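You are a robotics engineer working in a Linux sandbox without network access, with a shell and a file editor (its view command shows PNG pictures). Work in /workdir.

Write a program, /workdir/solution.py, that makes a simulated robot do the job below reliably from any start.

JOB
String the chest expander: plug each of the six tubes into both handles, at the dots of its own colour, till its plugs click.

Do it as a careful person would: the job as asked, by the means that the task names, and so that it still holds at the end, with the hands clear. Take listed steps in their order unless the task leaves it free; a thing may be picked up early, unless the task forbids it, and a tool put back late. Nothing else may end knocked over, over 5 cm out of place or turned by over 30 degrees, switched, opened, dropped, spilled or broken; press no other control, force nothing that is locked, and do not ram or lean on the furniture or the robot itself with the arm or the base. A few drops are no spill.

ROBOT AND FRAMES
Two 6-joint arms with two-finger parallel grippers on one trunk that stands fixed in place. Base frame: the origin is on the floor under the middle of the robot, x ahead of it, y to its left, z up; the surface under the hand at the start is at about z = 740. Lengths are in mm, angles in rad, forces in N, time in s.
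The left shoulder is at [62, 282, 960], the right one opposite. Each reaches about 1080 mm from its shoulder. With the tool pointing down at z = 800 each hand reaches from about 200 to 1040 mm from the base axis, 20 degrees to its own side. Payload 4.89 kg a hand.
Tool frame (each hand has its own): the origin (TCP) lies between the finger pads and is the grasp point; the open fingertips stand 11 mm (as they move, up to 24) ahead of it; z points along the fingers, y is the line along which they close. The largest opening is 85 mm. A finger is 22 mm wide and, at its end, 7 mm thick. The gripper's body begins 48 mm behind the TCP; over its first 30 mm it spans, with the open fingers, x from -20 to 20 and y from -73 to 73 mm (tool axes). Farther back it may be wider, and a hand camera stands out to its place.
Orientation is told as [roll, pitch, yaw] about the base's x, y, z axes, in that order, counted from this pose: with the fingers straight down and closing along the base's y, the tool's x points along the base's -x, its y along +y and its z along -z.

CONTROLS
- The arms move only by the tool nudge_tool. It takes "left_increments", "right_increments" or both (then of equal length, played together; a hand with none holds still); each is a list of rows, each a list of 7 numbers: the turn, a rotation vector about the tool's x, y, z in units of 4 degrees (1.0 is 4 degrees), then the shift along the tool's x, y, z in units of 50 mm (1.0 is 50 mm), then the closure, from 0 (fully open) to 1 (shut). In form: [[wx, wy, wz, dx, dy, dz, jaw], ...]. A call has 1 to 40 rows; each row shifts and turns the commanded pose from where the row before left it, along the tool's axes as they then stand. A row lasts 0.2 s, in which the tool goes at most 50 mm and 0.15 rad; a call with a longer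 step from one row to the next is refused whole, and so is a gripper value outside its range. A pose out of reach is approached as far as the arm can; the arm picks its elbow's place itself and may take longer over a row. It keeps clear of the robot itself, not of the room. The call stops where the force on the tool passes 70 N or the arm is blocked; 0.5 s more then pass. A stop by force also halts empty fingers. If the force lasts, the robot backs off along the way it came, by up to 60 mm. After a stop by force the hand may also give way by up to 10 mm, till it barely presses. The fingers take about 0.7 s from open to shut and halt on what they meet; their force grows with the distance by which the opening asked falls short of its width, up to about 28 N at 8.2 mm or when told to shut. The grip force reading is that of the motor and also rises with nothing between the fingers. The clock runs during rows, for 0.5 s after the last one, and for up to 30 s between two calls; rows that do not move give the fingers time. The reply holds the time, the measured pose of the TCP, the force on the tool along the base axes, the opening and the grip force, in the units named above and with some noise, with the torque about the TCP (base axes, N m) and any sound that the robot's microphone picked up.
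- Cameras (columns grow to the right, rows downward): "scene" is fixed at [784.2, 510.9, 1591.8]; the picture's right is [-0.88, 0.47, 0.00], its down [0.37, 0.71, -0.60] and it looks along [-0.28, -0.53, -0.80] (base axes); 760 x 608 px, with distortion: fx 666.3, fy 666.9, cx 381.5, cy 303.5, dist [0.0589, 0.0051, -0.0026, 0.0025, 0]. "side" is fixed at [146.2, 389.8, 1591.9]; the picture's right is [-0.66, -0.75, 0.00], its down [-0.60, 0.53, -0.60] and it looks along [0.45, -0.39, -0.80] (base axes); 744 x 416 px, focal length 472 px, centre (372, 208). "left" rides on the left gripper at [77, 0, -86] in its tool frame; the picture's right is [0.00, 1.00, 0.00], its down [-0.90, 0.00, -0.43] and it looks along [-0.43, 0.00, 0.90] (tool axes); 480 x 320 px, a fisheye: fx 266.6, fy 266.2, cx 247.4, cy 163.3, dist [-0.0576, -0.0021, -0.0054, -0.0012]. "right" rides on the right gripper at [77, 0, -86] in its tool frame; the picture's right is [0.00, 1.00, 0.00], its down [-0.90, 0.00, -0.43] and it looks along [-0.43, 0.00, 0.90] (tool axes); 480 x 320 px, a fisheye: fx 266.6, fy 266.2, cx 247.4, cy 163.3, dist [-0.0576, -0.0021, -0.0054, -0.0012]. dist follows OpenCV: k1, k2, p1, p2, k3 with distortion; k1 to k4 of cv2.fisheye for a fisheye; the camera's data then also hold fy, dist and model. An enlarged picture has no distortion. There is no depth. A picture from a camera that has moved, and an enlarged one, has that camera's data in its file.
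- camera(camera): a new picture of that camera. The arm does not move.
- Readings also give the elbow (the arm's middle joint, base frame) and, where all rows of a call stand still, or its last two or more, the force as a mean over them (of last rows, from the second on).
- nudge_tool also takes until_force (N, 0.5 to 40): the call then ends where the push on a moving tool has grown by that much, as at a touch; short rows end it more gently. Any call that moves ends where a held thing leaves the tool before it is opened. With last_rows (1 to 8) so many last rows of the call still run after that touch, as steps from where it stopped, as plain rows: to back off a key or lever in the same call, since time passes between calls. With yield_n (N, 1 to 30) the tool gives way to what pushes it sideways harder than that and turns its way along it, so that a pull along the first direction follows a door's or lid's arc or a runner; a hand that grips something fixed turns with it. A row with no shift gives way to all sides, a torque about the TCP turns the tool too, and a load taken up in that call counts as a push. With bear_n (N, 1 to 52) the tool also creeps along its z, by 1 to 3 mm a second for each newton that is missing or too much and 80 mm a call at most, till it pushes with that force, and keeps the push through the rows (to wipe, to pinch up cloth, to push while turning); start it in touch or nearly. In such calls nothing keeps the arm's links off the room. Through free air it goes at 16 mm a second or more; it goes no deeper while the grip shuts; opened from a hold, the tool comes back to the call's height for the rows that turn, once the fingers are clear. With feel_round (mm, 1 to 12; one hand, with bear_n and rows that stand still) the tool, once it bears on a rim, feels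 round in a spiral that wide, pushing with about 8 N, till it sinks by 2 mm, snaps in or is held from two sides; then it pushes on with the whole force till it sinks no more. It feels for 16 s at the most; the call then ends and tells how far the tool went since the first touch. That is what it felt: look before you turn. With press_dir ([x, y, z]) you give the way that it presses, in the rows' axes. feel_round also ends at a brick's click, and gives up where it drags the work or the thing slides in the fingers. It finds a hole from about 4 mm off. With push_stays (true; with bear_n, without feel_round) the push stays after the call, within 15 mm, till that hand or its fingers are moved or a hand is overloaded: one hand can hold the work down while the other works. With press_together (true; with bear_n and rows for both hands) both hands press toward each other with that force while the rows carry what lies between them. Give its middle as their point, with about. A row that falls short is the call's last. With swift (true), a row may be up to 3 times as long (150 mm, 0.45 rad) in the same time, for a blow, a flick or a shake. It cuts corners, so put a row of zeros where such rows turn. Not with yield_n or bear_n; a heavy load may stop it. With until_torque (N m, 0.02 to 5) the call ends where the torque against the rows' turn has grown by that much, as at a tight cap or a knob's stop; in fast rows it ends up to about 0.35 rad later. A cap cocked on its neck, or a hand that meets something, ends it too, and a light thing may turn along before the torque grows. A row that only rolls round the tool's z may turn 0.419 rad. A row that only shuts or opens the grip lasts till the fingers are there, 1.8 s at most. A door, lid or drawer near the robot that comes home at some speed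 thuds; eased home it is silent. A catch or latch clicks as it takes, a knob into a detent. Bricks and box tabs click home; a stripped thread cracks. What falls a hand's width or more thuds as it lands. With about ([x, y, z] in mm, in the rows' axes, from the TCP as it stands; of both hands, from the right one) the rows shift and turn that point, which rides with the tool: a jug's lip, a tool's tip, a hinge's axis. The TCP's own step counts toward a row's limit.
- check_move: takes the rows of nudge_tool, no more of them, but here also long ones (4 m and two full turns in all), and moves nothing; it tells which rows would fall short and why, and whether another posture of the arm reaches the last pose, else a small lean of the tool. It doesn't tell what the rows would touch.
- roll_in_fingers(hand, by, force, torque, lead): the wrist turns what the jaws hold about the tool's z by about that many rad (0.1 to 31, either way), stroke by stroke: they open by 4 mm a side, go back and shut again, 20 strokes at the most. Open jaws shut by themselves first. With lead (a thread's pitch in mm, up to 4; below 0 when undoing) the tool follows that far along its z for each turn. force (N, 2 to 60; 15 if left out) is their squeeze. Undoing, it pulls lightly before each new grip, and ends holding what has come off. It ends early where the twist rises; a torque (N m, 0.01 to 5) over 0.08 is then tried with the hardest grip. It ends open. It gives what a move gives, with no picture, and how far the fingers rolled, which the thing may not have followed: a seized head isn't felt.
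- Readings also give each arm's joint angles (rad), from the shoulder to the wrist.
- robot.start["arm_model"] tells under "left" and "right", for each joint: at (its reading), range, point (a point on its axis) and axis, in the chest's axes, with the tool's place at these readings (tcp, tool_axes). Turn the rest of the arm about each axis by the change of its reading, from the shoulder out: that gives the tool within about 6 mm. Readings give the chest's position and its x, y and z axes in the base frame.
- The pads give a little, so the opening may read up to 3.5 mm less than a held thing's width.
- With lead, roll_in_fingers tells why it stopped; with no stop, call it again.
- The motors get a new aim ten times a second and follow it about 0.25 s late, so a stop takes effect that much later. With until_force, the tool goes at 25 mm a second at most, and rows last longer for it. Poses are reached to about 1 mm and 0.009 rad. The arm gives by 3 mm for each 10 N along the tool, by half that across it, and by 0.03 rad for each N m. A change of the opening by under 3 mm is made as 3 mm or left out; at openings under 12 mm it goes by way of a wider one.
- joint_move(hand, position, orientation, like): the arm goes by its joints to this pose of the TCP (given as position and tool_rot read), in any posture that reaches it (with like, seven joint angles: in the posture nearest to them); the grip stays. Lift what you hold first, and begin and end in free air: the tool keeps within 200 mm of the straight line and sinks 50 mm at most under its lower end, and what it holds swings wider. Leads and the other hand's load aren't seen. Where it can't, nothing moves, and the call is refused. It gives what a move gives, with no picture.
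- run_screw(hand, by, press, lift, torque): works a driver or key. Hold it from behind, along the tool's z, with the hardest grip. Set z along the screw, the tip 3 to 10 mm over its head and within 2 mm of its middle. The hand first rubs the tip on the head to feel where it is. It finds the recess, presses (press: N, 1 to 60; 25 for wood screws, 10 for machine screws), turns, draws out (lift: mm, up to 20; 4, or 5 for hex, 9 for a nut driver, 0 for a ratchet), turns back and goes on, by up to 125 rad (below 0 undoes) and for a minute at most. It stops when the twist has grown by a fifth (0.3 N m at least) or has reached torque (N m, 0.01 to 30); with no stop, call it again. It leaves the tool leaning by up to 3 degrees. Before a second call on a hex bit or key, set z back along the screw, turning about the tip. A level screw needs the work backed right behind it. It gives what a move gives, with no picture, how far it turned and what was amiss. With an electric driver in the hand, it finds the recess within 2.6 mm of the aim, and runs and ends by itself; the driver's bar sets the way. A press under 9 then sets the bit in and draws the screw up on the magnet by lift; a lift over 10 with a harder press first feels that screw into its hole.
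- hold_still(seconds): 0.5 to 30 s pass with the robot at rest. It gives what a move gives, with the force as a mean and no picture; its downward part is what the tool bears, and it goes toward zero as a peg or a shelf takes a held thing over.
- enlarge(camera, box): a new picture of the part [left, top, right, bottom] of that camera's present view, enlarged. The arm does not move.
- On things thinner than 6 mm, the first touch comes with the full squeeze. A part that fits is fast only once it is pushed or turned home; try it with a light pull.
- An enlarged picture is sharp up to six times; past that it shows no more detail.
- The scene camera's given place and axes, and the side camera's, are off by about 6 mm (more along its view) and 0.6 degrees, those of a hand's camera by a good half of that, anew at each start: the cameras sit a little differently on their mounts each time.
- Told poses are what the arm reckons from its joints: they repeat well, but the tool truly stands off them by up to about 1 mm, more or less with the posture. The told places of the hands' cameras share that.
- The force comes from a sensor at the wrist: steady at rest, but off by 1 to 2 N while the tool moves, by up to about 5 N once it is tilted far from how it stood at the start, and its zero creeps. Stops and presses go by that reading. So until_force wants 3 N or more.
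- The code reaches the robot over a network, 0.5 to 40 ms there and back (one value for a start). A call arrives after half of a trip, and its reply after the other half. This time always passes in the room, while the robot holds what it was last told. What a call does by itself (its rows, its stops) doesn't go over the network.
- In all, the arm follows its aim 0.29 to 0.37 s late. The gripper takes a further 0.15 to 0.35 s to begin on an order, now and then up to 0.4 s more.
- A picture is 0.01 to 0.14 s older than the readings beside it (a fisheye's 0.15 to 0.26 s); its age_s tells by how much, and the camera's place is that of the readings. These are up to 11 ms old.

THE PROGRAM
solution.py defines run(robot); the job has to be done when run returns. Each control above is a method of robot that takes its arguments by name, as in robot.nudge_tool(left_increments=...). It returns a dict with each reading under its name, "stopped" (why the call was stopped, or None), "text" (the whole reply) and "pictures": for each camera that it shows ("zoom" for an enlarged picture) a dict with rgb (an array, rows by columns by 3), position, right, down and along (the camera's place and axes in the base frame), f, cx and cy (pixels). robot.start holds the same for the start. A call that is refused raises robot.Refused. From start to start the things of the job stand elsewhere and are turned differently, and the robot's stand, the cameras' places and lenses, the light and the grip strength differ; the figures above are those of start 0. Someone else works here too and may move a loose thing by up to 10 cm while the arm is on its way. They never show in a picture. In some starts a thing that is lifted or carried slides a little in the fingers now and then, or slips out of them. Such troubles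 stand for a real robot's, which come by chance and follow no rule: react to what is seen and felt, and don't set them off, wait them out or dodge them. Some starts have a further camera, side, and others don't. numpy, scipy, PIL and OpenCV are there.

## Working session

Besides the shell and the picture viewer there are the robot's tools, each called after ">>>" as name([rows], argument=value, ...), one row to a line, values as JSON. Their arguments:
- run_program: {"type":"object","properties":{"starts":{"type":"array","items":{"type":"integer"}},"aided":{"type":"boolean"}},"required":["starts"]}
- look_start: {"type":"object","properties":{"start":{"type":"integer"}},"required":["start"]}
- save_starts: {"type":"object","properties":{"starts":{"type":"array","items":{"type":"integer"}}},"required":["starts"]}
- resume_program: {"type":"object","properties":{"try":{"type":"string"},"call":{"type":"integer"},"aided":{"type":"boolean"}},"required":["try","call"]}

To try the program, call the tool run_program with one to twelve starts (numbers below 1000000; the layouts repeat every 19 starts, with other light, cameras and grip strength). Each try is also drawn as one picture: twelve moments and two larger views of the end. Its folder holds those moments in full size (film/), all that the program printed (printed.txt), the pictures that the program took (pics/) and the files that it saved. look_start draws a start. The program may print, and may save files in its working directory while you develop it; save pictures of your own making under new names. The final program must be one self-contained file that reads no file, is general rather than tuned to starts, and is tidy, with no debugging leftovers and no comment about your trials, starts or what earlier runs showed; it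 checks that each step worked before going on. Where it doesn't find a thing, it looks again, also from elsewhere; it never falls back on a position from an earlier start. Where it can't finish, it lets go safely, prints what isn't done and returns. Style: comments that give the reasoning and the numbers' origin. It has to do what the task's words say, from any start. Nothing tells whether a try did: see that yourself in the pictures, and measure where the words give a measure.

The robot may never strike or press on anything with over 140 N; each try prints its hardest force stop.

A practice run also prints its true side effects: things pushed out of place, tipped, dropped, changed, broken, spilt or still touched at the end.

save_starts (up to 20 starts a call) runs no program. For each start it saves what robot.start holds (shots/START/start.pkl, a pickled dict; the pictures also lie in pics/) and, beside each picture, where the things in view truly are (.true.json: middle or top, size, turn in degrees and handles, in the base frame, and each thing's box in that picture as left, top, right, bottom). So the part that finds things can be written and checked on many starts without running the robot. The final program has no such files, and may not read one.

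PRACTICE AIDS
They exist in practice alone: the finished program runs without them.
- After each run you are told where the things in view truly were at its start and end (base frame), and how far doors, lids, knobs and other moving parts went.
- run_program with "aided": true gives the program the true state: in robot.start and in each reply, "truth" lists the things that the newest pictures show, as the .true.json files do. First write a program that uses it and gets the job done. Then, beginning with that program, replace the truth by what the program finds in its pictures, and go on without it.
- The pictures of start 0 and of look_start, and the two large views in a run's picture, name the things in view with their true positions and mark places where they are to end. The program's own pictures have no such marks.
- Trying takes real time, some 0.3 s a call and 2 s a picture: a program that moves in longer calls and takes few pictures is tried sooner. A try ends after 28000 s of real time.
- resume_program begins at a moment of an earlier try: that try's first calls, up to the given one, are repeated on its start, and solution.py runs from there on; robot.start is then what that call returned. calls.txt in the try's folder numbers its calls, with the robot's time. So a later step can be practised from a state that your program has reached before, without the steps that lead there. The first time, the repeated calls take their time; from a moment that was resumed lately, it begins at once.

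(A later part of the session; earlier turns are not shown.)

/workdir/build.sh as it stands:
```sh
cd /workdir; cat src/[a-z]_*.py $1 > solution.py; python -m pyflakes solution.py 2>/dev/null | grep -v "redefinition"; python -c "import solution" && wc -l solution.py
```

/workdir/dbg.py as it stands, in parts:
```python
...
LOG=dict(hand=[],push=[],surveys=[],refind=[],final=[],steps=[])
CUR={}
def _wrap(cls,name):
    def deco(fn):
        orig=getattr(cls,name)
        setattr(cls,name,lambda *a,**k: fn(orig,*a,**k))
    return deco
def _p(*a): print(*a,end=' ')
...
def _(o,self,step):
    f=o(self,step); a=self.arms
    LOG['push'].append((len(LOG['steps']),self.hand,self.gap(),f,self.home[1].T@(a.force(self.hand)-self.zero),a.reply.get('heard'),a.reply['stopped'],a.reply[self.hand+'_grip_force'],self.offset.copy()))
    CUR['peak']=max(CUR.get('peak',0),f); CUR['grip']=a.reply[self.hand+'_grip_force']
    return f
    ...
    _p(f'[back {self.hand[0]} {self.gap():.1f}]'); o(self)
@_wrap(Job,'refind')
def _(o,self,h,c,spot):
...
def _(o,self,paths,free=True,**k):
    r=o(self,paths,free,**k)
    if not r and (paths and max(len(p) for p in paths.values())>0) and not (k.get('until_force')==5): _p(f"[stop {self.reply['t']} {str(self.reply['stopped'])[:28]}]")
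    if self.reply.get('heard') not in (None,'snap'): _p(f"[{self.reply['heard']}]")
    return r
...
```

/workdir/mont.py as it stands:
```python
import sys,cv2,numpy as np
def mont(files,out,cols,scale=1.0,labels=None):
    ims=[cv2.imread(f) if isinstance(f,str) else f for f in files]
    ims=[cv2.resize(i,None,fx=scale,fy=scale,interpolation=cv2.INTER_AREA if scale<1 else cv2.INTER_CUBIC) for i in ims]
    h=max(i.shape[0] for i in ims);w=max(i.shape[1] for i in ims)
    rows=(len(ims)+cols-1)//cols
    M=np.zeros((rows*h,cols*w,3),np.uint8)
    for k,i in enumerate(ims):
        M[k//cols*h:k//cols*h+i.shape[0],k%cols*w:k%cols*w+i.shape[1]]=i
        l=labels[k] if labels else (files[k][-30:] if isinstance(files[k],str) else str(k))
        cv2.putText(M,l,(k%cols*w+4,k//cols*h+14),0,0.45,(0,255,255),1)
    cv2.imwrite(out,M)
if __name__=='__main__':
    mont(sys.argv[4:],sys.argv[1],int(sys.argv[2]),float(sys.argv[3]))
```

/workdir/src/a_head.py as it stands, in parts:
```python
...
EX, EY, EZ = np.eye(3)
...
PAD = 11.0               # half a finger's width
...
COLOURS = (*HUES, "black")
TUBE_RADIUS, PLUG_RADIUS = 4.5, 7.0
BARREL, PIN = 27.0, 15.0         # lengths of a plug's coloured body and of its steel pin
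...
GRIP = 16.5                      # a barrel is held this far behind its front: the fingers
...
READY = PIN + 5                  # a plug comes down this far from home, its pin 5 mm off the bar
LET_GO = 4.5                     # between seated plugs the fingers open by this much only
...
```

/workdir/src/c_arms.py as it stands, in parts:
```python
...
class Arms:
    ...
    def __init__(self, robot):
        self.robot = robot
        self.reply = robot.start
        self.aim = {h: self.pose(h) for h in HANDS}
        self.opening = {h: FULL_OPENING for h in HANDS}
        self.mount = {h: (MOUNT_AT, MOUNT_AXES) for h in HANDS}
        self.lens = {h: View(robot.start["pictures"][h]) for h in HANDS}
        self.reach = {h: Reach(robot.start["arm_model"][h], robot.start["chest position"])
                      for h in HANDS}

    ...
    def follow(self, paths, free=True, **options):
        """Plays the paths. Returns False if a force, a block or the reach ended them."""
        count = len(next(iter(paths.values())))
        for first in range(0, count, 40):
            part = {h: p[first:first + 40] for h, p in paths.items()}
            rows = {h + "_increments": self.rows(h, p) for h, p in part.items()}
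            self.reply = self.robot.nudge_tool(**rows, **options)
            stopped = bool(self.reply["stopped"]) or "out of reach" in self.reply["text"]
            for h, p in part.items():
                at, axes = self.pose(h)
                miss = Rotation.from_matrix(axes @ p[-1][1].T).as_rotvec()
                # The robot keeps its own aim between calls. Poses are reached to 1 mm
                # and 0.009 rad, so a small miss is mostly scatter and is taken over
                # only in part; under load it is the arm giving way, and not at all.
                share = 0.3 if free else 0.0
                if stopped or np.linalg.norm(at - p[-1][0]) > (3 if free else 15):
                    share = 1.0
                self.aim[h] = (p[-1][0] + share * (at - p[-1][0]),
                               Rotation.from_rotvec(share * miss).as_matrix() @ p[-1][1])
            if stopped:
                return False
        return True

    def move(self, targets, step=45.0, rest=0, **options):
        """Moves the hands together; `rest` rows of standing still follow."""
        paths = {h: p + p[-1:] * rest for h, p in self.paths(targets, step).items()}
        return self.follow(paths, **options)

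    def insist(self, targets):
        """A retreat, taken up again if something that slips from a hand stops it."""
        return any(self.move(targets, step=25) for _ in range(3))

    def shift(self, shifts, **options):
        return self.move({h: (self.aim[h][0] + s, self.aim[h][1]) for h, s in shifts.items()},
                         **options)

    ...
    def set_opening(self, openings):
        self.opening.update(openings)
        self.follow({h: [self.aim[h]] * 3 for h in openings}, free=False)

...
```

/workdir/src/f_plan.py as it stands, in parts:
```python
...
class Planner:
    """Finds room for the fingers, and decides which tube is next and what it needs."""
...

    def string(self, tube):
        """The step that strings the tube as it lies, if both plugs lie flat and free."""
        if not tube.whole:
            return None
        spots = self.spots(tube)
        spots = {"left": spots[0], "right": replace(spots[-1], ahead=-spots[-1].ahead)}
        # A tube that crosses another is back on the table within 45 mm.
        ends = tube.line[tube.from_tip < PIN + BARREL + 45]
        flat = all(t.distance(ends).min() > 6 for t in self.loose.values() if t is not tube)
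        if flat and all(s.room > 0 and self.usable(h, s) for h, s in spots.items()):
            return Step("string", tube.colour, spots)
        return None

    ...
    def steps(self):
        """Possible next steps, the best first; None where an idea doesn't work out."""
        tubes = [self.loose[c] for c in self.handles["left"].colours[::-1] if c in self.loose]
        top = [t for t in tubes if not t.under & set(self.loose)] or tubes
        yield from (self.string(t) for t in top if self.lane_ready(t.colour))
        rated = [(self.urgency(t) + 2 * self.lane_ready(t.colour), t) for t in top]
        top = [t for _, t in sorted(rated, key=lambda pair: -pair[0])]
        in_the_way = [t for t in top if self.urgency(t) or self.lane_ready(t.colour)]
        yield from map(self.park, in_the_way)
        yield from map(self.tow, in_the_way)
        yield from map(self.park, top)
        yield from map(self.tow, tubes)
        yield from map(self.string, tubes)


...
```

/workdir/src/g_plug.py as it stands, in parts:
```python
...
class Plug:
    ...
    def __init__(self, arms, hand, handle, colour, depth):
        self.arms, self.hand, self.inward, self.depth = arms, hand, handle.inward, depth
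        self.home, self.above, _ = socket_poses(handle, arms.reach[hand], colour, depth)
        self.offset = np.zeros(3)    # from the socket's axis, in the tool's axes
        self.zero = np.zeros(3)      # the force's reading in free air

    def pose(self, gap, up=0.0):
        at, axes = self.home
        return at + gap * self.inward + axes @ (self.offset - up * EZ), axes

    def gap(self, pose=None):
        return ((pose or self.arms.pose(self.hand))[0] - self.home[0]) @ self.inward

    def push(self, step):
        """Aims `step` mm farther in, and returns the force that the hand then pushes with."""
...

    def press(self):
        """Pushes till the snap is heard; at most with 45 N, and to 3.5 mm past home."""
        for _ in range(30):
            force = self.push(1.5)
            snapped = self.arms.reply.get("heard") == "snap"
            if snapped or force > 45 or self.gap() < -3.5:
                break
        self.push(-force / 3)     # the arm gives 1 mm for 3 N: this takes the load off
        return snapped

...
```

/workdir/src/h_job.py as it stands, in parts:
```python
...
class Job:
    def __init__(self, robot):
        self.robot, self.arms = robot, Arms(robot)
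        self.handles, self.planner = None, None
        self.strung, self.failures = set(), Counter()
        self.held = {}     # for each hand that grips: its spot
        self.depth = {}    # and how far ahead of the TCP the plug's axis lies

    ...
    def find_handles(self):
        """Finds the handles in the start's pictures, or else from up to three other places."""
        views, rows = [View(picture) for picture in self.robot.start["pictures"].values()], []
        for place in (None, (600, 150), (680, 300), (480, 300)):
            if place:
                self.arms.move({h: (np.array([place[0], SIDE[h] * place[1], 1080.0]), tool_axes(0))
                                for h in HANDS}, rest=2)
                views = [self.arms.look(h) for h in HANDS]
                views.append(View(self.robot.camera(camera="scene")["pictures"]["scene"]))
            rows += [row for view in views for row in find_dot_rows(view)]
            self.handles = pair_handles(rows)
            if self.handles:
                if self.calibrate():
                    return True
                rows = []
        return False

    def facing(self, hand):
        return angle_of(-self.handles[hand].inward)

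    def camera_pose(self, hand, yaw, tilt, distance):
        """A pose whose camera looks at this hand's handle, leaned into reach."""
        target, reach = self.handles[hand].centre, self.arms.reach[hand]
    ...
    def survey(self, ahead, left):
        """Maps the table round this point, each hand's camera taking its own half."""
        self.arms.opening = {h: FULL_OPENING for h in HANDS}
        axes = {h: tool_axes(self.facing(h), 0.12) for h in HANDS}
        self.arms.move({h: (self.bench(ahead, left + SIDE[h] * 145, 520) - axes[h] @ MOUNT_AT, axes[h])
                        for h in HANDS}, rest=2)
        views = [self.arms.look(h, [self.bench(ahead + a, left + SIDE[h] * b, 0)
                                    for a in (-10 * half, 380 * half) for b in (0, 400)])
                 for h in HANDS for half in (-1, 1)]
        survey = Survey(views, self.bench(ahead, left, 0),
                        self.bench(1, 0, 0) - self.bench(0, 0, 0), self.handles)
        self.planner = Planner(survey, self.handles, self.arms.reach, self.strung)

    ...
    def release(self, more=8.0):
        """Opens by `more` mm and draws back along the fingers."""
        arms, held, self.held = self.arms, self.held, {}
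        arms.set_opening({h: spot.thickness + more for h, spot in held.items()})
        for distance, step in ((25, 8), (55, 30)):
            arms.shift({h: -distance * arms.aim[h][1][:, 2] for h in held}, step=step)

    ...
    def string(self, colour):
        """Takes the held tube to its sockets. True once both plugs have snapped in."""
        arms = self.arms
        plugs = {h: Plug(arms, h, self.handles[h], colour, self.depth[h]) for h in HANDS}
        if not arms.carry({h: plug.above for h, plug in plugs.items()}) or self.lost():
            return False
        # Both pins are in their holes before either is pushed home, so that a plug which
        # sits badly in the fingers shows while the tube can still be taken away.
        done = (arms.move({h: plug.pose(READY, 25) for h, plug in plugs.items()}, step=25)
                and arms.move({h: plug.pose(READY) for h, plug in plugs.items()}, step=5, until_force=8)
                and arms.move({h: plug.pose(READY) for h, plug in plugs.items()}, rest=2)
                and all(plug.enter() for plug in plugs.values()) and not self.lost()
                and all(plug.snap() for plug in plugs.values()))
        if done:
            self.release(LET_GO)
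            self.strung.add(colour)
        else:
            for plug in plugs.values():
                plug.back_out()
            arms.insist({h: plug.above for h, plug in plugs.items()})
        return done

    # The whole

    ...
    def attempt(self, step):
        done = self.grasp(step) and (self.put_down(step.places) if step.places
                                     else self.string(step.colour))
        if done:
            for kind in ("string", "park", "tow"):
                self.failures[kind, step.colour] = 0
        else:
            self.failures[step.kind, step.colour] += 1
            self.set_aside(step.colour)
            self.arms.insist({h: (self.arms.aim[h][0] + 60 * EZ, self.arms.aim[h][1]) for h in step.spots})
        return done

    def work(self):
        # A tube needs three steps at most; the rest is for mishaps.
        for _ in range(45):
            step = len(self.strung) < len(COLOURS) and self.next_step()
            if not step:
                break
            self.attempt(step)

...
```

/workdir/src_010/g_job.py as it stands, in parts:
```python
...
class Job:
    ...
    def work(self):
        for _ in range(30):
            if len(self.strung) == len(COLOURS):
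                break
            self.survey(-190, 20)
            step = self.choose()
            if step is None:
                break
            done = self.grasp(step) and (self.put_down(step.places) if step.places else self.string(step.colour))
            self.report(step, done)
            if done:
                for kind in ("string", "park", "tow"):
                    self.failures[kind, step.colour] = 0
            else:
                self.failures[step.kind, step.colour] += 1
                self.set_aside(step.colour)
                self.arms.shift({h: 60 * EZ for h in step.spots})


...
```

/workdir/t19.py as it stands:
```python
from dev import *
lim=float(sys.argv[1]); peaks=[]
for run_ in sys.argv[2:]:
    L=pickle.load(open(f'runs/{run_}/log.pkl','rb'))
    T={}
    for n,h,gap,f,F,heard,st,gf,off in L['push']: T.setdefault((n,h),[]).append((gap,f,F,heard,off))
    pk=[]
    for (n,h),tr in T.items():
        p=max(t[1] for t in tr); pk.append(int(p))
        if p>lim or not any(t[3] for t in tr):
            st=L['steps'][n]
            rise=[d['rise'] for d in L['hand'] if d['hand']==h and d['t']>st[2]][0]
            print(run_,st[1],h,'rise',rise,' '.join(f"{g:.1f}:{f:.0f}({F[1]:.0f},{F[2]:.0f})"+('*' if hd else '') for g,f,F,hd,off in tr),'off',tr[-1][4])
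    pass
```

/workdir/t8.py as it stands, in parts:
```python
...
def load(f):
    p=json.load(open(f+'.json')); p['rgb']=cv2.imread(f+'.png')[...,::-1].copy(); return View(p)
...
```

```bash
cd /workdir && grep -rh "left the tool" runs/010_start5/printed.txt | cut -c1-400; python - <<'EOF'
p='/workdir/src/g_plug.py'; s=open(p).read()
s=s.replace('''        self.zero = np.zeros(3)      # the force's reading in free air
''','''        self.behind = 0.0            # how far behind the usual place the fingers grip
        self.zero = np.zeros(3)      # the force's reading in free air
''')
s=s.replace("return at + gap * self.inward + axes","return at + (gap + self.behind) * self.inward + axes")
s=s.replace("- self.home[0]) @ self.inward\n","- self.home[0]) @ self.inward - self.behind\n")
a=s.index('    def press(self')
s=s[:a]+'''    def press(self, most):
        """Pushes till a snap is heard, the force is `most` or the fingers near the bar."""
        heard = self.arms.snaps
        for _ in range(30):
            force = self.push(1.5)
            if self.arms.snaps > heard or force > most or self.gap() < -3.5:
                break
        self.push(-force / 3)     # the arm gives 1 mm for 3 N: this takes the load off

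    def regrip(self, behind, gap):
        """Leaves the plug in its hole for a moment, to grip it elsewhere."""
        self.behind = behind
        self.arms.set_opening({self.hand: 2 * PLUG_RADIUS + LET_GO})
        self.arms.move({self.hand: self.pose(gap)}, step=5, free=False)
        self.arms.set_opening({self.hand: 0.0})

    def snap(self):
        """Pushes the plug home; True if it was heard to snap in.

        Over 26 N it is jammed, and the pads would soon slide along its barrel. Pushed
        from behind, with the fingers round the tube, it is free to line itself up.
        """
        heard = self.arms.snaps
        self.press(26)
        if self.arms.snaps == heard:
            self.regrip(BARREL + PAD - GRIP, 11)
        if self.arms.snaps == heard:
            self.press(50)
        return self.arms.snaps > heard

    def back_out(self):
        """Draws the pin out along its axis. Only the barrel gives hold enough for that."""
        if self.behind:
            self.regrip(0.0, 2)
        aim = self.arms.aim[self.hand]
        way = max(READY - self.gap(aim), 0) * self.inward
        self.arms.move({self.hand: (aim[0] + way, aim[1])}, step=3.0, free=False)
'''
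open(p,'w').write(s)
p='/workdir/src/c_arms.py'; s=open(p).read()
s=s.replace('''        self.reply = robot.start
''','''        self.reply, self.snaps = robot.start, 0
''')
s=s.replace('''            stopped = bool(self.reply["stopped"])''','''            self.snaps += "snap" in str(self.reply.get("heard"))
            stopped = bool(self.reply["stopped"])''')
s=s.replace("if stopped or np.linalg.norm(at - p[-1][0]) > (3 if free else 15):","if stopped or free and math.dist(at, p[-1][0]) > 3:")
a=s.index('    def insist'); b=s.index('    def shift')
s=s[:a]+'''    def retreat(self, targets):
        """A slow move that goes on if a thing slips from a hand. False if 20 N hold it back."""
        for _ in range(3):
            if self.move(targets, step=5, until_force=20):
                return True
            if "left the tool" not in str(self.reply["stopped"]):
                break
        return False

'''+s[b:]
open(p,'w').write(s)
p='/workdir/src/h_job.py'; s=open(p).read()
s=s.replace('''        else:
            for plug in plugs.values():
                plug.back_out()
            arms.insist({h: plug.above for h, plug in plugs.items()})
        return done
''','''            return True
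        for plug in plugs.values():
            plug.back_out()
        if not arms.retreat({h: plug.above for h, plug in plugs.items()}):
            # A plug has stayed in its hole: dragging the tube away would wrench it.
            self.release(LET_GO)
            self.stuck.add(colour)
        return False
''')
s=s.replace("self.strung, self.failures = set(), Counter()","self.strung, self.stuck, self.failures = set(), set(), Counter()")
s=s.replace("self.arms.reach, self.strung)","self.arms.reach, self.strung | self.stuck)")
s=s.replace("step = len(self.strung) < len(COLOURS)","step = len(self.strung | self.stuck) < len(COLOURS)")
s=s.replace("self.arms.insist({h: (self.arms.aim[h][0] + 60 * EZ, self.arms.aim[h][1]) for h in step.spots})","self.arms.shift({h: 60 * EZ for h in step.spots})")
open(p,'w').write(s)
p='/workdir/src/f_plan.py'; s=open(p).read()
s=s.replace('''    def string(self, tube):
        """The step that strings the tube as it lies, if both plugs lie flat and free."""
''','''    def string(self, tube, flat_for=170):
        """The step that strings the tube as it lies, if both plugs lie flat and free.

        A tube that crosses another within 150 mm of a pin's tip tilts that plug by up to
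        10 degrees; the fingers would keep the tilt, and the pin would jam in its hole.
        """
''').replace('''        # A tube that crosses another is back on the table within 45 mm.
        ends = tube.line[tube.from_tip < PIN + BARREL + 45]
''','''        ends = tube.line[tube.from_tip < flat_for]
''').replace("        yield from map(self.string, tubes)\n","        yield from (self.string(t, flat_for=85) for t in tubes)\n")
open(p,'w').write(s)
p='/workdir/dbg.py'; s=open(p).read()
s=s.replace("@_wrap(Job,'refind')","""@_wrap(Plug,'regrip')
def _(o,self,behind,gap):
    _p(f'[regrip {self.hand[0]} {self.gap():.1f}]'); o(self,behind,gap)
@_wrap(Job,'refind')""")
s=s.replace("""{str(self.reply['stopped'])[:28]}""","""{str(self.reply['stopped'])[8:60]}""")
open(p,'w').write(s)
EOF
cat > force2.py <<'EOF'

Planner.string.__defaults__=(87,)
EOF
sh build.sh "dbg.py force2.py"
```

```text
s:bla s:purFAIL(t=132.6,None,w=[13.2, 13.2]) [stop 169.4 stopped in row 9 (left hand): the held thing left the tool; the commanded pose is now the measured one [] ] [heard 169.4 thud ] s:purFAIL(t=169.4,stopped in row 9 (left hand): the held thing left the tool; the commanded pose is now the measured one,w=[0.0, 13.2]) t:gre s:greFAIL(t=252.3,None,w=[13.7, 13.7]) s:gre s:red p:yel s:yel t:pur s:pu
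1392 solution.py
```

>>> run_program(starts=[43,34,37,28,27])

```text
start 43: the program ran to its end; ended at 442 s after 397 calls; force stops 0; side effects: none; picture: runs/014_start43/film.png
truly, at the start (base frame, mm): yellow tube middle [622.0, -74.0, 745.0]; yellow plug middle [624.0, 103.0, 747.0], turned -174.0 degrees; yellow plug middle [620.0, -251.0, 747.0], turned -2.0 degrees; red tube middle [460.0, -38.0, 745.0]; red plug middle [506.0, 132.0, 747.0], turned 165.0 degrees; red plug middle [415.0, -209.0, 747.0], turned -15.0 degrees; green tube middle [724.0, -2.0, 745.0]; green plug middle [699.0, 173.0, 747.0], turned -35.0 degrees; green plug middle [749.0, -176.0, 747.0], turned 8.0 degrees; blue tube middle [553.0, -111.0, 745.0]; blue plug middle [552.0, 66.0, 747.0], turned -179.0 degrees; blue plug middle [554.0, -287.0, 747.0], turned -1.0 degrees; purple tube middle [712.0, -173.0, 748.0]; purple plug middle [767.0, -6.0, 747.0], turned -178.0 degrees; purple plug middle [668.0, -344.0, 747.0], turned -11.0 degrees; black tube middle [592.0, -142.0, 745.0]
truly, at the end (base frame, mm): yellow tube middle [736.0, -120.0, 756.0]; yellow plug middle [740.0, 53.0, 770.0], turned 117.0 degrees; yellow plug middle [739.0, -293.0, 770.0], turned -14.0 degrees; red tube middle [771.0, -120.0, 757.0]; red plug middle [769.0, 54.0, 770.0], turned 165.0 degrees; red plug middle [769.0, -294.0, 770.0], turned 15.0 degrees; green tube middle [791.0, -119.0, 760.0]; green plug middle [798.0, 54.0, 770.0], turned 50.0 degrees; green plug middle [798.0, -293.0, 770.0], turned 144.0 degrees; blue tube middle [824.0, -121.0, 756.0]; blue plug middle [826.0, 53.0, 770.0], turned 113.0 degrees; blue plug middle [827.0, -294.0, 770.0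], turned 24.0 degrees; purple tube middle [855.0, -120.0, 757.0]; purple plug middle [856.0, 54.0, 770.0], turned -180.0 degrees; purple plug middle [856.0, -294.0, 770.0], turned 2.0 degrees; black tube middle [882.0, -120.0, 756.0]
s:bla [regrip l 5.3] s:pur s:blu t:gre s:gre s:red s:yel | peak 29 grip 33 t 442 All six tubes are strung.

start 34: the program ran to its end; ended at 561 s after 496 calls; force stops 0; side effects: none; picture: runs/014_start34/film.png
truly, at the start (base frame, mm): yellow tube middle [655.0, -23.0, 745.0]; yellow plug middle [655.0, 153.0, 747.0], turned -176.0 degrees; yellow plug middle [655.0, -200.0, 747.0], turned -2.0 degrees; red tube middle [534.0, -69.0, 749.0]; red plug middle [500.0, 104.0, 747.0], turned 8.0 degrees; red plug middle [583.0, -238.0, 747.0], turned -146.0 degrees; green tube middle [733.0, 55.0, 752.0]; green plug middle [688.0, 225.0, 747.0], turned 16.0 degrees; green plug middle [776.0, -115.0, 749.0], turned -122.0 degrees; blue tube middle [559.0, -43.0, 745.0]; blue plug middle [588.0, 130.0, 747.0], turned -5.0 degrees; blue plug middle [513.0, -213.0, 747.0], turned 164.0 degrees; purple tube middle [757.0, -32.0, 745.0]; purple plug middle [743.0, 144.0, 747.0], turned -178.0 degrees; purple plug middle [770.0, -208.0, 747.0], turned 2.0 degrees; black tube middle [732.0, -134.0, 748.0]
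truly, at the end (base frame, mm): yellow tube middle [789.0, -70.0, 758.0]; yellow plug middle [790.0, 104.0, 770.0], turned 179.0 degrees; yellow plug middle [790.0, -244.0, 770.0], turned -5.0 degrees; red tube middle [822.0, -71.0, 757.0]; red plug middle [819.0, 103.0, 770.0], turned 173.0 degrees; red plug middle [819.0, -244.0, 770.0], turned 9.0 degrees; green tube middle [848.0, -69.0, 756.0]; green plug middle [848.0, 104.0, 770.0], turned 40.0 degrees; green plug middle [848.0, -243.0, 770.0], turned 136.0 degrees; blue tube middle [876.0, -70.0, 757.0]; blue plug middle [877.0, 104.0, 770.0], turned 123.0 degrees; blue plug middle [876.0, -244.0, 770.0], turned 63.0 degrees; purple tube middle [905.0, -70.0, 756.0]; purple plug middle [906.0, 104.0, 770.0], turned 13.0 degrees; purple plug middle [906.0, -243.0, 770.0], turned 0.0 degrees; black tube middle [938.0, -70.0, 758.0]
p:red s:blu t:gre p:gre s:gre s:red t:bla p:bla s:bla p:pur s:pur s:yel | peak 22 grip 42 t 561 All six tubes are strung.

start 37: the program ran to its end; ended at 528 s after 474 calls; force stops 0; side effects: none; picture: runs/014_start37/film.png
truly, at the start (base frame, mm): yellow tube middle [512.0, -26.0, 748.0]; yellow plug middle [549.0, 145.0, 747.0], turned -8.0 degrees; yellow plug middle [450.0, -191.0, 747.0], turned 173.0 degrees; red tube middle [497.0, -167.0, 745.0]; red plug middle [486.0, 9.0, 747.0], turned 2.0 degrees; red plug middle [502.0, -344.0, 747.0], turned -2.0 degrees; green tube middle [689.0, -13.0, 748.0]; green plug middle [604.0, 141.0, 747.0], turned 26.0 degrees; green plug middle [787.0, -159.0, 747.0], turned -127.0 degrees; blue tube middle [616.0, -21.0, 748.0]; blue plug middle [700.0, 134.0, 747.0], turned 169.0 degrees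; blue plug middle [546.0, -183.0, 747.0], turned -21.0 degrees; purple tube middle [708.0, -178.0, 745.0]; purple plug middle [728.0, -2.0, 747.0], turned 175.0 degrees; purple plug middle [696.0, -354.0, 747.0], turned -2.0 degrees; black tube middle [592.0, -133.0, 748.0]
truly, at the end (base frame, mm): yellow tube middle [742.0, -120.0, 757.0]; yellow plug middle [739.0, 54.0, 770.0], turned 2.0 degrees; yellow plug middle [739.0, -294.0, 770.0], turned -179.0 degrees; red tube middle [772.0, -119.0, 756.0]; red plug middle [768.0, 54.0, 770.0], turned 157.0 degrees; red plug middle [769.0, -293.0, 770.0], turned 19.0 degrees; green tube middle [791.0, -120.0, 761.0]; green plug middle [797.0, 54.0, 770.0], turned 2.0 degrees; green plug middle [797.0, -294.0, 770.0], turned 180.0 degrees; blue tube middle [833.0, -120.0, 758.0]; blue plug middle [826.0, 53.0, 770.0], turned 77.0 degrees; blue plug middle [826.0, -294.0, 770.0], turned 11.0 degrees; purple tube middle [856.0, -120.0, 756.0]; purple plug middle [855.0, 54.0, 770.0], turned 169.0 degrees; purple plug middle [855.0, -294.0, 770.0], turned 18.0 degrees; black tube middle [888.0, -120.0, 758.0]
[back l 14.5] [regrip l 4.4] s:bla p:blu [regrip r 3.2] s:gre s:blu p:pur [rise l 2.5] [back r 12.2] s:pur [regrip r 5.1] s:yel s:red | peak 50 grip 30 t 528 All six tubes are strung.

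start 28: the program ran to its end; ended at 464 s after 407 calls; force stops 0; side effects: none; picture: runs/014_start28/film.png
truly, at the start (base frame, mm): yellow tube middle [624.0, 32.0, 749.0]; yellow plug middle [566.0, 198.0, 747.0], turned -165.0 degrees; yellow plug middle [705.0, -124.0, 747.0], turned 17.0 degrees; red tube middle [493.0, -4.0, 745.0]; red plug middle [460.0, 169.0, 747.0], turned -169.0 degrees; red plug middle [526.0, -177.0, 747.0], turned 11.0 degrees; green tube middle [772.0, 41.0, 745.0]; green plug middle [715.0, 208.0, 747.0], turned -162.0 degrees; green plug middle [832.0, -125.0, 747.0], turned 19.0 degrees; blue tube middle [587.0, -41.0, 745.0]; blue plug middle [567.0, 135.0, 747.0], turned -172.0 degrees; blue plug middle [605.0, -216.0, 747.0], turned 6.0 degrees; purple tube middle [782.0, -142.0, 750.0]; purple plug middle [854.0, 19.0, 747.0], turned -24.0 degrees; purple plug middle [709.0, -302.0, 747.0], turned 158.0 degrees; black tube middle [643.0, -126.0, 745.0]
truly, at the end (base frame, mm): yellow tube middle [786.0, -70.0, 759.0]; yellow plug middle [790.0, 104.0, 770.0], turned 179.0 degrees; yellow plug middle [789.0, -244.0, 770.0], turned -7.0 degrees; red tube middle [822.0, -70.0, 759.0]; red plug middle [819.0, 104.0, 770.0], turned 168.0 degrees; red plug middle [819.0, -244.0, 770.0], turned 8.0 degrees; green tube middle [846.0, -70.0, 756.0]; green plug middle [847.0, 104.0, 770.0], turned 51.0 degrees; green plug middle [847.0, -244.0, 770.0], turned 92.0 degrees; blue tube middle [876.0, -70.0, 757.0]; blue plug middle [877.0, 104.0, 770.0], turned 180.0 degrees; blue plug middle [877.0, -244.0, 770.0], turned -29.0 degrees; purple tube middle [913.0, -70.0, 760.0]; purple plug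 middle [906.0, 104.0, 770.0], turned 1.0 degrees; purple plug middle [906.0, -244.0, 770.0], turned 179.0 degrees; black tube middle [932.0, -70.0, 757.0]
p:pur s:gre s:red [rise r -2.25] [regrip r 3.3] s:yel s:bla s:pur s:blu | peak 43 grip 43 t 464 All six tubes are strung.

start 27: the program ran to its end; ended at 473 s after 410 calls; force stops 0; side effects: none; picture: runs/014_start27/film.png
truly, at the start (base frame, mm): yellow tube middle [592.0, -19.0, 745.0]; yellow plug middle [560.0, 155.0, 747.0], turned -166.0 degrees; yellow plug middle [624.0, -192.0, 747.0], turned 9.0 degrees; red tube middle [476.0, -69.0, 745.0]; red plug middle [441.0, 104.0, 747.0], turned -168.0 degrees; red plug middle [511.0, -242.0, 747.0], turned 11.0 degrees; green tube middle [725.0, -79.0, 745.0]; green plug middle [689.0, 94.0, 747.0], turned 8.0 degrees; green plug middle [766.0, -250.0, 747.0], turned -169.0 degrees; blue tube middle [679.0, 25.0, 745.0]; blue plug middle [630.0, 195.0, 747.0], turned -164.0 degrees; blue plug middle [732.0, -143.0, 747.0], turned 18.0 degrees; purple tube middle [649.0, -169.0, 745.0]; purple plug middle [637.0, 7.0, 747.0], turned -180.0 degrees; purple plug middle [669.0, -344.0, 747.0], turned 6.0 degrees; black tube middle [694.0, -200.0, 753.0]
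truly, at the end (base frame, mm): yellow tube middle [737.0, -120.0, 757.0]; yellow plug middle [739.0, 53.0, 770.0], turned -165.0 degrees; yellow plug middle [740.0, -293.0, 770.0], turned 138.0 degrees; red tube middle [772.0, -120.0, 757.0]; red plug middle [769.0, 54.0, 770.0], turned 164.0 degrees; red plug middle [769.0, -294.0, 770.0], turned 16.0 degrees; green tube middle [792.0, -120.0, 761.0]; green plug middle [798.0, 54.0, 770.0], turned 21.0 degrees; green plug middle [798.0, -294.0, 770.0], turned 171.0 degrees; blue tube middle [833.0, -120.0, 759.0]; blue plug middle [826.0, 54.0, 770.0], turned 31.0 degrees; blue plug middle [827.0, -294.0, 770.0], turned 111.0 degrees; purple tube middle [857.0, -120.0, 757.0]; purple plug middle [856.0, 54.0, 770.0], turned 48.0 degrees; purple plug middle [856.0, -294.0, 770.0], turned 110.0 degrees; black tube middle [890.0, -120.0, 762.0]
[regrip l 4.1] s:bla s:pur p:gre s:blu s:gre s:red s:yel | peak 49 grip 34 t 473 All six tubes are strung.
```

```bash
cd /workdir && ls src && python t19.py 25 014_start{43,37,28,27} && cat src/g_plug.py | sed -n 1,75p
```

```text
a_head.py
b_geom.py
c_arms.py
d_handles.py
e_tubes.py
f_plan.py
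g_plug.py
h_job.py
014_start43 purple left rise -2.0 14.9:1(0,1) 13.3:1(0,1) 11.2:3(2,-0) 10.7:6(1,-2) 9.3:7(2,-1) 8.0:9(1,-1) 7.9:11(-0,-1) 5.7:11(-1,-1) 5.6:14(0,-1) 5.6:18(-2,-1) 5.5:22(-5,-0) 5.5:25(-2,-0) 5.4:29(-4,0) 5.3:5(3,-2) 10.0:3(0,0) 9.4:6(0,0) 8.8:8(0,0) 8.2:9(-0,0) 7.0:12(0,0) 5.3:11(0,0) 4.8:12(-0,0) 3.9:15(1,1) 3.0:17(1,0) 0.9:16(1,0) 0.1:19(1,0)* 2.3:8(2,0) off [ 0.   -0.48 -1.48]
014_start37 black left rise 0.5 15.4:0(0,0) 14.7:4(-1,1) 14.6:7(0,1) 14.5:11(-2,1) 15.6:0(-0,0) 13.2:0(0,0) 11.8:2(0,1) 10.7:5(-2,2) 10.1:7(0,1) 7.0:6(-1,1) 6.3:8(-1,1) 5.9:11(-3,2) 5.5:13(-2,2) 5.1:16(-4,1) 4.8:18(-3,1) 4.8:21(-2,1) 4.7:25(-5,1) 4.6:28(-2,1) 4.4:5(1,1) 10.5:2(1,0) 9.9:5(1,0) 9.1:8(0,1) 8.7:10(0,0) 7.9:13(-0,1) 7.4:15(-1,-0) 7.2:16(-1,0) 6.1:19(-0,0) 5.8:21(-1,0) 5.6:23(-1,1) 5.0:26(-2,1) 4.5:28(-2,1) 3.9:30(-1,1) 3.5:33(-3,0) 3.3:36(-2,0) 3.2:38(-2,0) 3.0:42(-3,0) 2.9:44(-3,0) 2.7:47(-5,1) 2.6:50(-3,0) 3.2:14(2,-0)* off [ 0.   -3.07 -1.51]
014_start37 green right rise -1.75 15.3:0(-0,-1) 13.2:-0(-1,-1) 11.5:0(-1,-0) 10.2:4(0,-1) 9.1:5(0,-2) 8.4:8(1,-3) 6.3:5(0,-3) 5.1:8(1,-0) 4.7:10(1,-0) 4.3:12(3,-0) 3.7:15(2,-0) 3.6:18(1,-0) 3.6:21(3,-0) 3.5:25(1,-0) 3.3:30(2,0) 3.2:3(-1,-0) 10.0:3(-1,-0) 9.5:5(-1,-0) 9.4:6(-0,-0) 8.6:9(-0,-0) 8.4:11(-1,-0) 7.8:14(-1,-0) 7.1:16(-1,-0) 6.5:18(-1,-0) 5.8:21(-0,-1) 5.0:24(-1,-1) 4.7:25(-1,-1) 3.7:27(1,-1) 3.2:30(-0,-1) 3.0:33(2,-1) -0.3:30(1,-1)* 3.3:11(-1,-0) off [ 0.    0.57 -2.09]
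014_start37 yellow right rise -1.75 14.6:0(-0,1) 12.9:0(-0,1) 11.4:3(-1,-1) 10.9:6(-1,-2) 9.0:5(-2,-2) 7.5:7(0,-0) 6.3:8(-1,-2) 5.4:9(0,-2) 5.4:12(0,-2) 5.4:16(-1,-2) 5.3:21(0,0) 5.2:24(2,1) 5.1:27(1,1) 5.1:4(-1,0) 10.1:2(1,0) 9.4:5(0,1) 8.6:8(-1,1) 8.1:9(-1,1) 7.5:11(0,1) 6.6:13(0,0) 6.0:15(0,1) 5.3:17(1,1) 4.4:19(1,1) 1.3:16(1,1)* 3.2:7(0,1) off [ 0.   -0.01 -2.03]
014_start28 yellow right rise -2.25 14.7:1(-0,-0) 13.0:0(0,0) 10.7:2(-0,0) 9.7:3(-1,0) 8.7:5(-0,1) 7.5:7(-2,0) 6.3:7(-1,-1) 4.7:8(-0,-0) 4.4:11(1,2) 3.7:14(-0,-0) 3.6:15(-1,-1) 3.2:21(0,-0) 3.2:24(2,-0) 3.2:27(1,-0) 3.3:4(-1,1) 10.7:3(-1,0) 10.2:5(0,0) 9.3:8(0,0) 8.8:11(1,0) 8.2:12(-0,0) 7.7:15(1,-0) 7.4:17(-0,-0) 6.9:19(1,-0) 6.0:22(1,0) 5.5:25(2,-0) 4.7:27(1,-0) 4.3:28(1,-0) 3.5:32(3,-0) 3.2:34(3,0) 3.1:38(1,-0) 3.0:40(3,0) 2.9:43(2,-0) -1.2:38(1,0)* 3.1:15(-1,1) off [ 0.    0.84 -1.19]
014_start27 black left rise -1.75 15.2:1(-0,0) 13.4:0(-0,-0) 11.9:3(0,-1) 10.5:5(-1,-1) 9.8:6(0,-2) 7.1:7(-1,-1) 6.2:7(0,-1) 5.9:9(-3,-0) 5.0:12(-1,0) 4.7:15(-4,1) 4.7:19(-2,0) 4.7:23(-4,1) 4.6:24(-3,1) 4.5:29(-4,1) 4.1:4(5,-2) 10.4:3(1,0) 9.9:5(1,1) 9.3:8(1,0) 8.7:10(-0,-0) 8.2:13(0,-0) 7.5:16(-0,0) 7.0:18(-0,-0) 6.7:19(-0,0) 5.9:21(-1,-0) 5.5:23(-1,-0) 5.1:25(-0,-0) 4.2:28(-2,-0) 3.8:31(-2,-0) 3.1:33(-2,0) 2.8:36(-2,0) 2.7:38(-1,0) 2.6:41(-3,0) 2.5:44(-6,0) 2.4:47(-3,0) 2.3:49(-2,0) -1.6:47(-3,0)* 2.0:19(1,0) off [ 0.   -2.78 -1.56]


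# ---------------------------------------------------------------- plugging in

class Plug:
    """A plug in a hand's fingers, on its way into its socket.

    Its gap is how far it still is from home. The pin meets the bar at a gap of 13.5,
    rubs in the hole with 3 to 9 N, and snaps in with 12 to 25 N over the last 4 mm.
    """

    def __init__(self, arms, hand, handle, colour, depth):
        self.arms, self.hand, self.inward, self.depth = arms, hand, handle.inward, depth
        self.home, self.above, _ = socket_poses(handle, arms.reach[hand], colour, depth)
        self.offset = np.zeros(3)    # from the socket's axis, in the tool's axes
        self.behind = 0.0            # how far behind the usual place the fingers grip
        self.zero = np.zeros(3)      # the force's reading in free air

    def pose(self, gap, up=0.0):
        at, axes = self.home
        return at + (gap + self.behind) * self.inward + axes @ (self.offset - up * EZ), axes

    def gap(self, pose=None):
        return ((pose or self.arms.pose(self.hand))[0] - self.home[0]) @ self.inward - self.behind

    def push(self, step):
        """Aims `step` mm farther in, and returns the force that the hand then pushes with."""
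        arms = self.arms
        arms.move({self.hand: self.pose(self.gap(arms.aim[self.hand]) - step)}, step=2.0, free=False)
        force = arms.force(self.hand) - self.zero
        # The hand gives way to a side load, by two thirds of what the arm itself gives
        # (0.15 and 0.3 mm a newton), past the reading's scatter of 1 N.
        side = self.home[1].T @ force
        self.offset += np.sign(side) * np.maximum(np.abs(side) - 1, 0) * [0, 0.1, 0.2]
        return force @ self.inward

    def rise(self):
        """How far over its place the pin's tip is seen: a plug can pitch between the pads.

        The camera looks down on the tip at 46 degrees, so a mm of rise shows as a mm
        of length. Behind it is the black bar; the socket's bright rim is under 2 mm wide.
        """
        at, axes = self.arms.pose(self.hand)
        tip = at + axes @ [-GRIP - PIN - 1, 0, self.depth]    # its round head shows 1 mm longer
        view = self.arms.look(self.hand, plane_grid(tip, axes[:, 1], axes[:, 0], 15, 15, 15).reshape(-1, 3))
        grey = view.sample(view.rgb.min(2).astype(np.float32),
                           plane_grid(tip, axes[:, 1], axes[:, 0], 5, 9, 0.25))
        profile = np.log(cv2.morphologyEx(grey, cv2.MORPH_OPEN, disc(4))[:, 12:-12].mean(1) + 5)
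        return 9 - 0.25 * np.argmax(profile > profile.min() + 0.5)

    def enter(self):
        """Gets the pin half way into its hole, which takes it from 2.3 mm off."""
        self.zero = self.arms.force(self.hand)
        rise = self.rise()
        if abs(rise) > 6:
            return False
        # Part of what looks like a rise may be the plug's place along the fingers.
        for aside, down in ((0, 0), (0, -2.5), (0, 2.5), (2, 0), (-2, 0), (0, -5), (0, 5)):
            self.offset = np.array([0, aside, down + 0.6 * rise])
            self.arms.move({self.hand: self.pose(PIN + 2)}, step=2.0, rest=1)
            for _ in range(9):
                force = self.push(2.0)
                if force > (9 if self.gap() > PIN - 3.5 else 16):
                    break
                if self.gap() < 8.5:
                    return True
            self.back_out()
        return False

    def press(self, most):
        """Pushes till a snap is heard, the force is `most` or the fingers near the bar."""
        heard = self.arms.snaps
        for _ in range(30):
            force = self.push(1.5)
            if self.arms.snaps > heard or force > most or self.gap() < -3.5:
```

```bash
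cd /workdir && python - <<'EOF'
p='/workdir/dbg.py'; s=open(p).read()
s=s.replace("    CUR['peak']=max(","""    at,ax=a.pose(self.hand); aim=a.aim[self.hand]; R=self.home[1]
    LOG.setdefault('pose',[]).append(np.r_[self.hand=='left',f,LOG['push'][-1][4][1:],R.T@(at-aim[0]),Rotation.from_matrix(aim[1].T@ax).as_rotvec()*1000,R.T@np.array(a.reply[self.hand+'_torque']),self.behind,self.gap()])
    CUR['peak']=max(""")
open(p,'w').write(s)
EOF
sh build.sh "dbg.py force2.py"
```

```text
1394 solution.py
```

>>> run_program(starts=[37,27])

```text
start 37: the program ran to its end; ended at 492 s after 446 calls; force stops 0; side effects: none; picture: runs/015_start37/film.png
truly, at the start (base frame, mm): yellow tube middle [512.0, -26.0, 748.0]; yellow plug middle [549.0, 145.0, 747.0], turned -8.0 degrees; yellow plug middle [450.0, -191.0, 747.0], turned 173.0 degrees; red tube middle [497.0, -167.0, 745.0]; red plug middle [486.0, 9.0, 747.0], turned 2.0 degrees; red plug middle [502.0, -344.0, 747.0], turned -2.0 degrees; green tube middle [689.0, -13.0, 748.0]; green plug middle [604.0, 141.0, 747.0], turned 26.0 degrees; green plug middle [787.0, -159.0, 747.0], turned -127.0 degrees; blue tube middle [616.0, -21.0, 748.0]; blue plug middle [700.0, 134.0, 747.0], turned 169.0 degrees; blue plug middle [546.0, -183.0, 747.0], turned -21.0 degrees; purple tube middle [708.0, -178.0, 745.0]; purple plug middle [728.0, -2.0, 747.0], turned 175.0 degrees; purple plug middle [696.0, -354.0, 747.0], turned -2.0 degrees; black tube middle [592.0, -133.0, 748.0]
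truly, at the end (base frame, mm): yellow tube middle [742.0, -120.0, 757.0]; yellow plug middle [740.0, 54.0, 770.0], turned 1.0 degrees; yellow plug middle [740.0, -294.0, 770.0], turned -178.0 degrees; red tube middle [774.0, -120.0, 757.0]; red plug middle [769.0, 53.0, 770.0], turned 153.0 degrees; red plug middle [768.0, -293.0, 770.0], turned -13.0 degrees; green tube middle [789.0, -120.0, 763.0]; green plug middle [797.0, 53.0, 770.0], turned 0.0 degrees; green plug middle [797.0, -294.0, 770.0], turned -180.0 degrees; blue tube middle [833.0, -119.0, 759.0]; blue plug middle [826.0, 54.0, 770.0], turned 115.0 degrees; blue plug middle [826.0, -293.0, 770.0], turned 40.0 degrees; purple tube middle [857.0, -120.0, 758.0]; purple plug middle [856.0, 54.0, 770.0], turned 93.0 degrees; purple plug middle [855.0, -294.0, 770.0], turned 19.0 degrees; black tube middle [888.0, -120.0, 758.0]
[regrip l 4.5] s:bla p:blu s:gre s:blu p:pur s:pur [rise r -2.75] [regrip r 4.5] s:yel s:red | peak 44 grip 30 t 491 All six tubes are strung.

start 27: the program ran to its end; ended at 469 s after 408 calls; force stops 0; side effects: none; picture: runs/015_start27/film.png
truly, at the start (base frame, mm): yellow tube middle [592.0, -19.0, 745.0]; yellow plug middle [560.0, 155.0, 747.0], turned -166.0 degrees; yellow plug middle [624.0, -192.0, 747.0], turned 9.0 degrees; red tube middle [476.0, -69.0, 745.0]; red plug middle [441.0, 104.0, 747.0], turned -168.0 degrees; red plug middle [511.0, -242.0, 747.0], turned 11.0 degrees; green tube middle [725.0, -79.0, 745.0]; green plug middle [689.0, 94.0, 747.0], turned 8.0 degrees; green plug middle [766.0, -250.0, 747.0], turned -169.0 degrees; blue tube middle [679.0, 25.0, 745.0]; blue plug middle [630.0, 195.0, 747.0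], turned -164.0 degrees; blue plug middle [732.0, -143.0, 747.0], turned 18.0 degrees; purple tube middle [649.0, -169.0, 745.0]; purple plug middle [637.0, 7.0, 747.0], turned -180.0 degrees; purple plug middle [669.0, -344.0, 747.0], turned 6.0 degrees; black tube middle [694.0, -200.0, 753.0]
truly, at the end (base frame, mm): yellow tube middle [739.0, -121.0, 757.0]; yellow plug middle [740.0, 53.0, 770.0], turned 128.0 degrees; yellow plug middle [740.0, -294.0, 770.0], turned 58.0 degrees; red tube middle [773.0, -120.0, 758.0]; red plug middle [769.0, 54.0, 770.0], turned 155.0 degrees; red plug middle [769.0, -294.0, 770.0], turned 21.0 degrees; green tube middle [802.0, -121.0, 756.0]; green plug middle [798.0, 53.0, 770.0], turned 14.0 degrees; green plug middle [798.0, -294.0, 770.0], turned 173.0 degrees; blue tube middle [827.0, -121.0, 757.0]; blue plug middle [827.0, 53.0, 770.0], turned 106.0 degrees; blue plug middle [827.0, -294.0, 770.0], turned 145.0 degrees; purple tube middle [858.0, -120.0, 756.0]; purple plug middle [856.0, 54.0, 770.0], turned 68.0 degrees; purple plug middle [856.0, -294.0, 770.0], turned 129.0 degrees; black tube middle [891.0, -120.0, 762.0]
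[regrip l 4.1] s:bla s:pur p:gre s:blu s:gre s:red s:yel | peak 46 grip 33 t 469 All six tubes are strung.
```

```bash
cd /workdir && cat > t22.py <<'EOF'
from dev import *
P=np.vstack([pickle.load(open(f'runs/{r}/log.pkl','rb'))['pose'] for r in sys.argv[1:]])
print('      n    F   Fy   Fz | dx dy dz (mm, tool axes) | rx ry rz (mrad) | torque')
for left in (1,0):
  for beh in (0,1):
    for lo,hi in ((-2,2),(2,8),(8,14),(14,20),(20,30),(30,50)):
        m=(P[:,0]==left)&((P[:,13]>0)==beh)&(P[:,1]>lo)&(P[:,1]<=hi)
        if m.sum(): print('LR'[1-left],beh,f'{m.sum():3d}',P[m,1:4].mean(0).round(1),P[m,4:7].mean(0).round(1),P[m,7:10].mean(0).round(0),P[m,10:13].mean(0))
EOF
python t22.py 015_start37 015_start27
```

```text
      n    F   Fy   Fz | dx dy dz (mm, tool axes) | rx ry rz (mrad) | torque
L 0  31 [0.7 0.1 0.2] [ 0.1 -0.1 -0.1] [-2. -1.  1.] [ 0.03 -0.04  0.01]
L 0  65 [ 5.1 -0.2 -1. ] [ 1.5  0.2 -0.6] [-1.  2.  2.] [ 0.03 -0.    0.02]
L 0  47 [11.4 -1.6 -0.1] [ 3.9  0.4 -0.5] [-0.  7.  3.] [0.07 0.12 0.05]
L 0  17 [16.6 -1.5 -0.2] [ 6.1  0.4 -0.8] [-0. 11.  5.] [0.08 0.22 0.04]
L 0   7 [23.7 -2.8  0.5] [ 9.5  0.6 -1. ] [ 3. 14.  4.] [0.12 0.22 0.01]
L 1   6 [5.1 1.2 0.6] [2.5 0.1 0.2] [-1.  2.  1.] [-0.02  0.09 -0.  ]
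L 1   4 [10.7  0.4  0.5] [ 4.9  0.3 -0.2] [0. 6. 3.] [-0.   0.2  0. ]
L 1   8 [17.   0.1  0.5] [ 7.5  0.9 -0.1] [ 1. 11.  4.] [0.   0.26 0.01]
L 1   8 [24.8 -1.1  0.7] [10.6  1.1 -0.7] [ 2. 17.  6.] [0.04 0.34 0.02]
L 1  15 [37.7 -2.1  0.8] [16.2  1.8 -1. ] [ 3. 28.  8.] [0.05 0.58 0.04]
R 0  28 [ 0.6 -0.3  0.2] [-0.   0.1  0.2] [2. 1. 1.] [-0.02 -0.08  0.  ]
R 0  71 [ 4.9 -0.3 -1.2] [ 1.5 -0.1 -0.5] [ 0.  3. -1.] [ 0.01 -0.04  0.01]
R 0  50 [11.2  0.4 -0.7] [ 4.3 -0.2 -0.4] [-1.  8. -4.] [-0.01  0.08 -0.01]
R 0  19 [16.1  0.8 -0.8] [ 6.1 -0.3 -0.2] [ 0. 13. -3.] [-0.03  0.13 -0.01]
R 0   5 [23.9  0.9 -0.3] [ 8.9 -0.4 -0.1] [ 0. 13. -1.] [-0.04  0.18  0.04]
R 1   2 [ 4.3 -0.4 -0.1] [2.2 0.  0.6] [-4.  1.  1.] [-0.02  0.01  0.02]
R 1   4 [ 9.9  0.  -0.3] [ 4.  -0.3  0.9] [-4.  5.  1.] [-0.01  0.02  0.01]
R 1   4 [16.9  1.1 -0.3] [ 6.9 -0.6  0.6] [-4. 11. -1.] [0.02 0.14 0.01]
R 1   2 [21.1  1.2  0. ] [ 9.1 -0.5  0.3] [-6. 14. -2.] [-0.02  0.27  0.01]
```

```bash
cd /workdir && python - <<'EOF'
p='/workdir/src/g_plug.py'; s=open(p).read()
s=s.replace('''        # The hand gives way to a side load, by two thirds of what the arm itself gives
        # (0.15 and 0.3 mm a newton), past the reading's scatter of 1 N.
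        side = self.home[1].T @ force
        self.offset += np.sign(side) * np.maximum(np.abs(side) - 1, 0) * [0, 0.1, 0.2]
''','''        # The hand gives way to a side load, by two thirds of what the arm itself gives (0.15
        # and 0.3 mm a newton), past the reading's scatter of 1 N. Under a firm push that
        # would only tilt the plug about its pin.
        if force @ self.inward < 12:
            side = self.home[1].T @ force
            self.offset += np.sign(side) * np.maximum(np.abs(side) - 1, 0) * [0, 0.1, 0.2]
''')
s=s.replace('''        if self.arms.snaps == heard:
            self.press(50)
''','''        if self.arms.snaps == heard:
            self.offset[2] += 3
            self.press(50)
''')
open(p,'w').write(s)
EOF
sh build.sh "dbg.py force2.py"
```

```text
1397 solution.py
```

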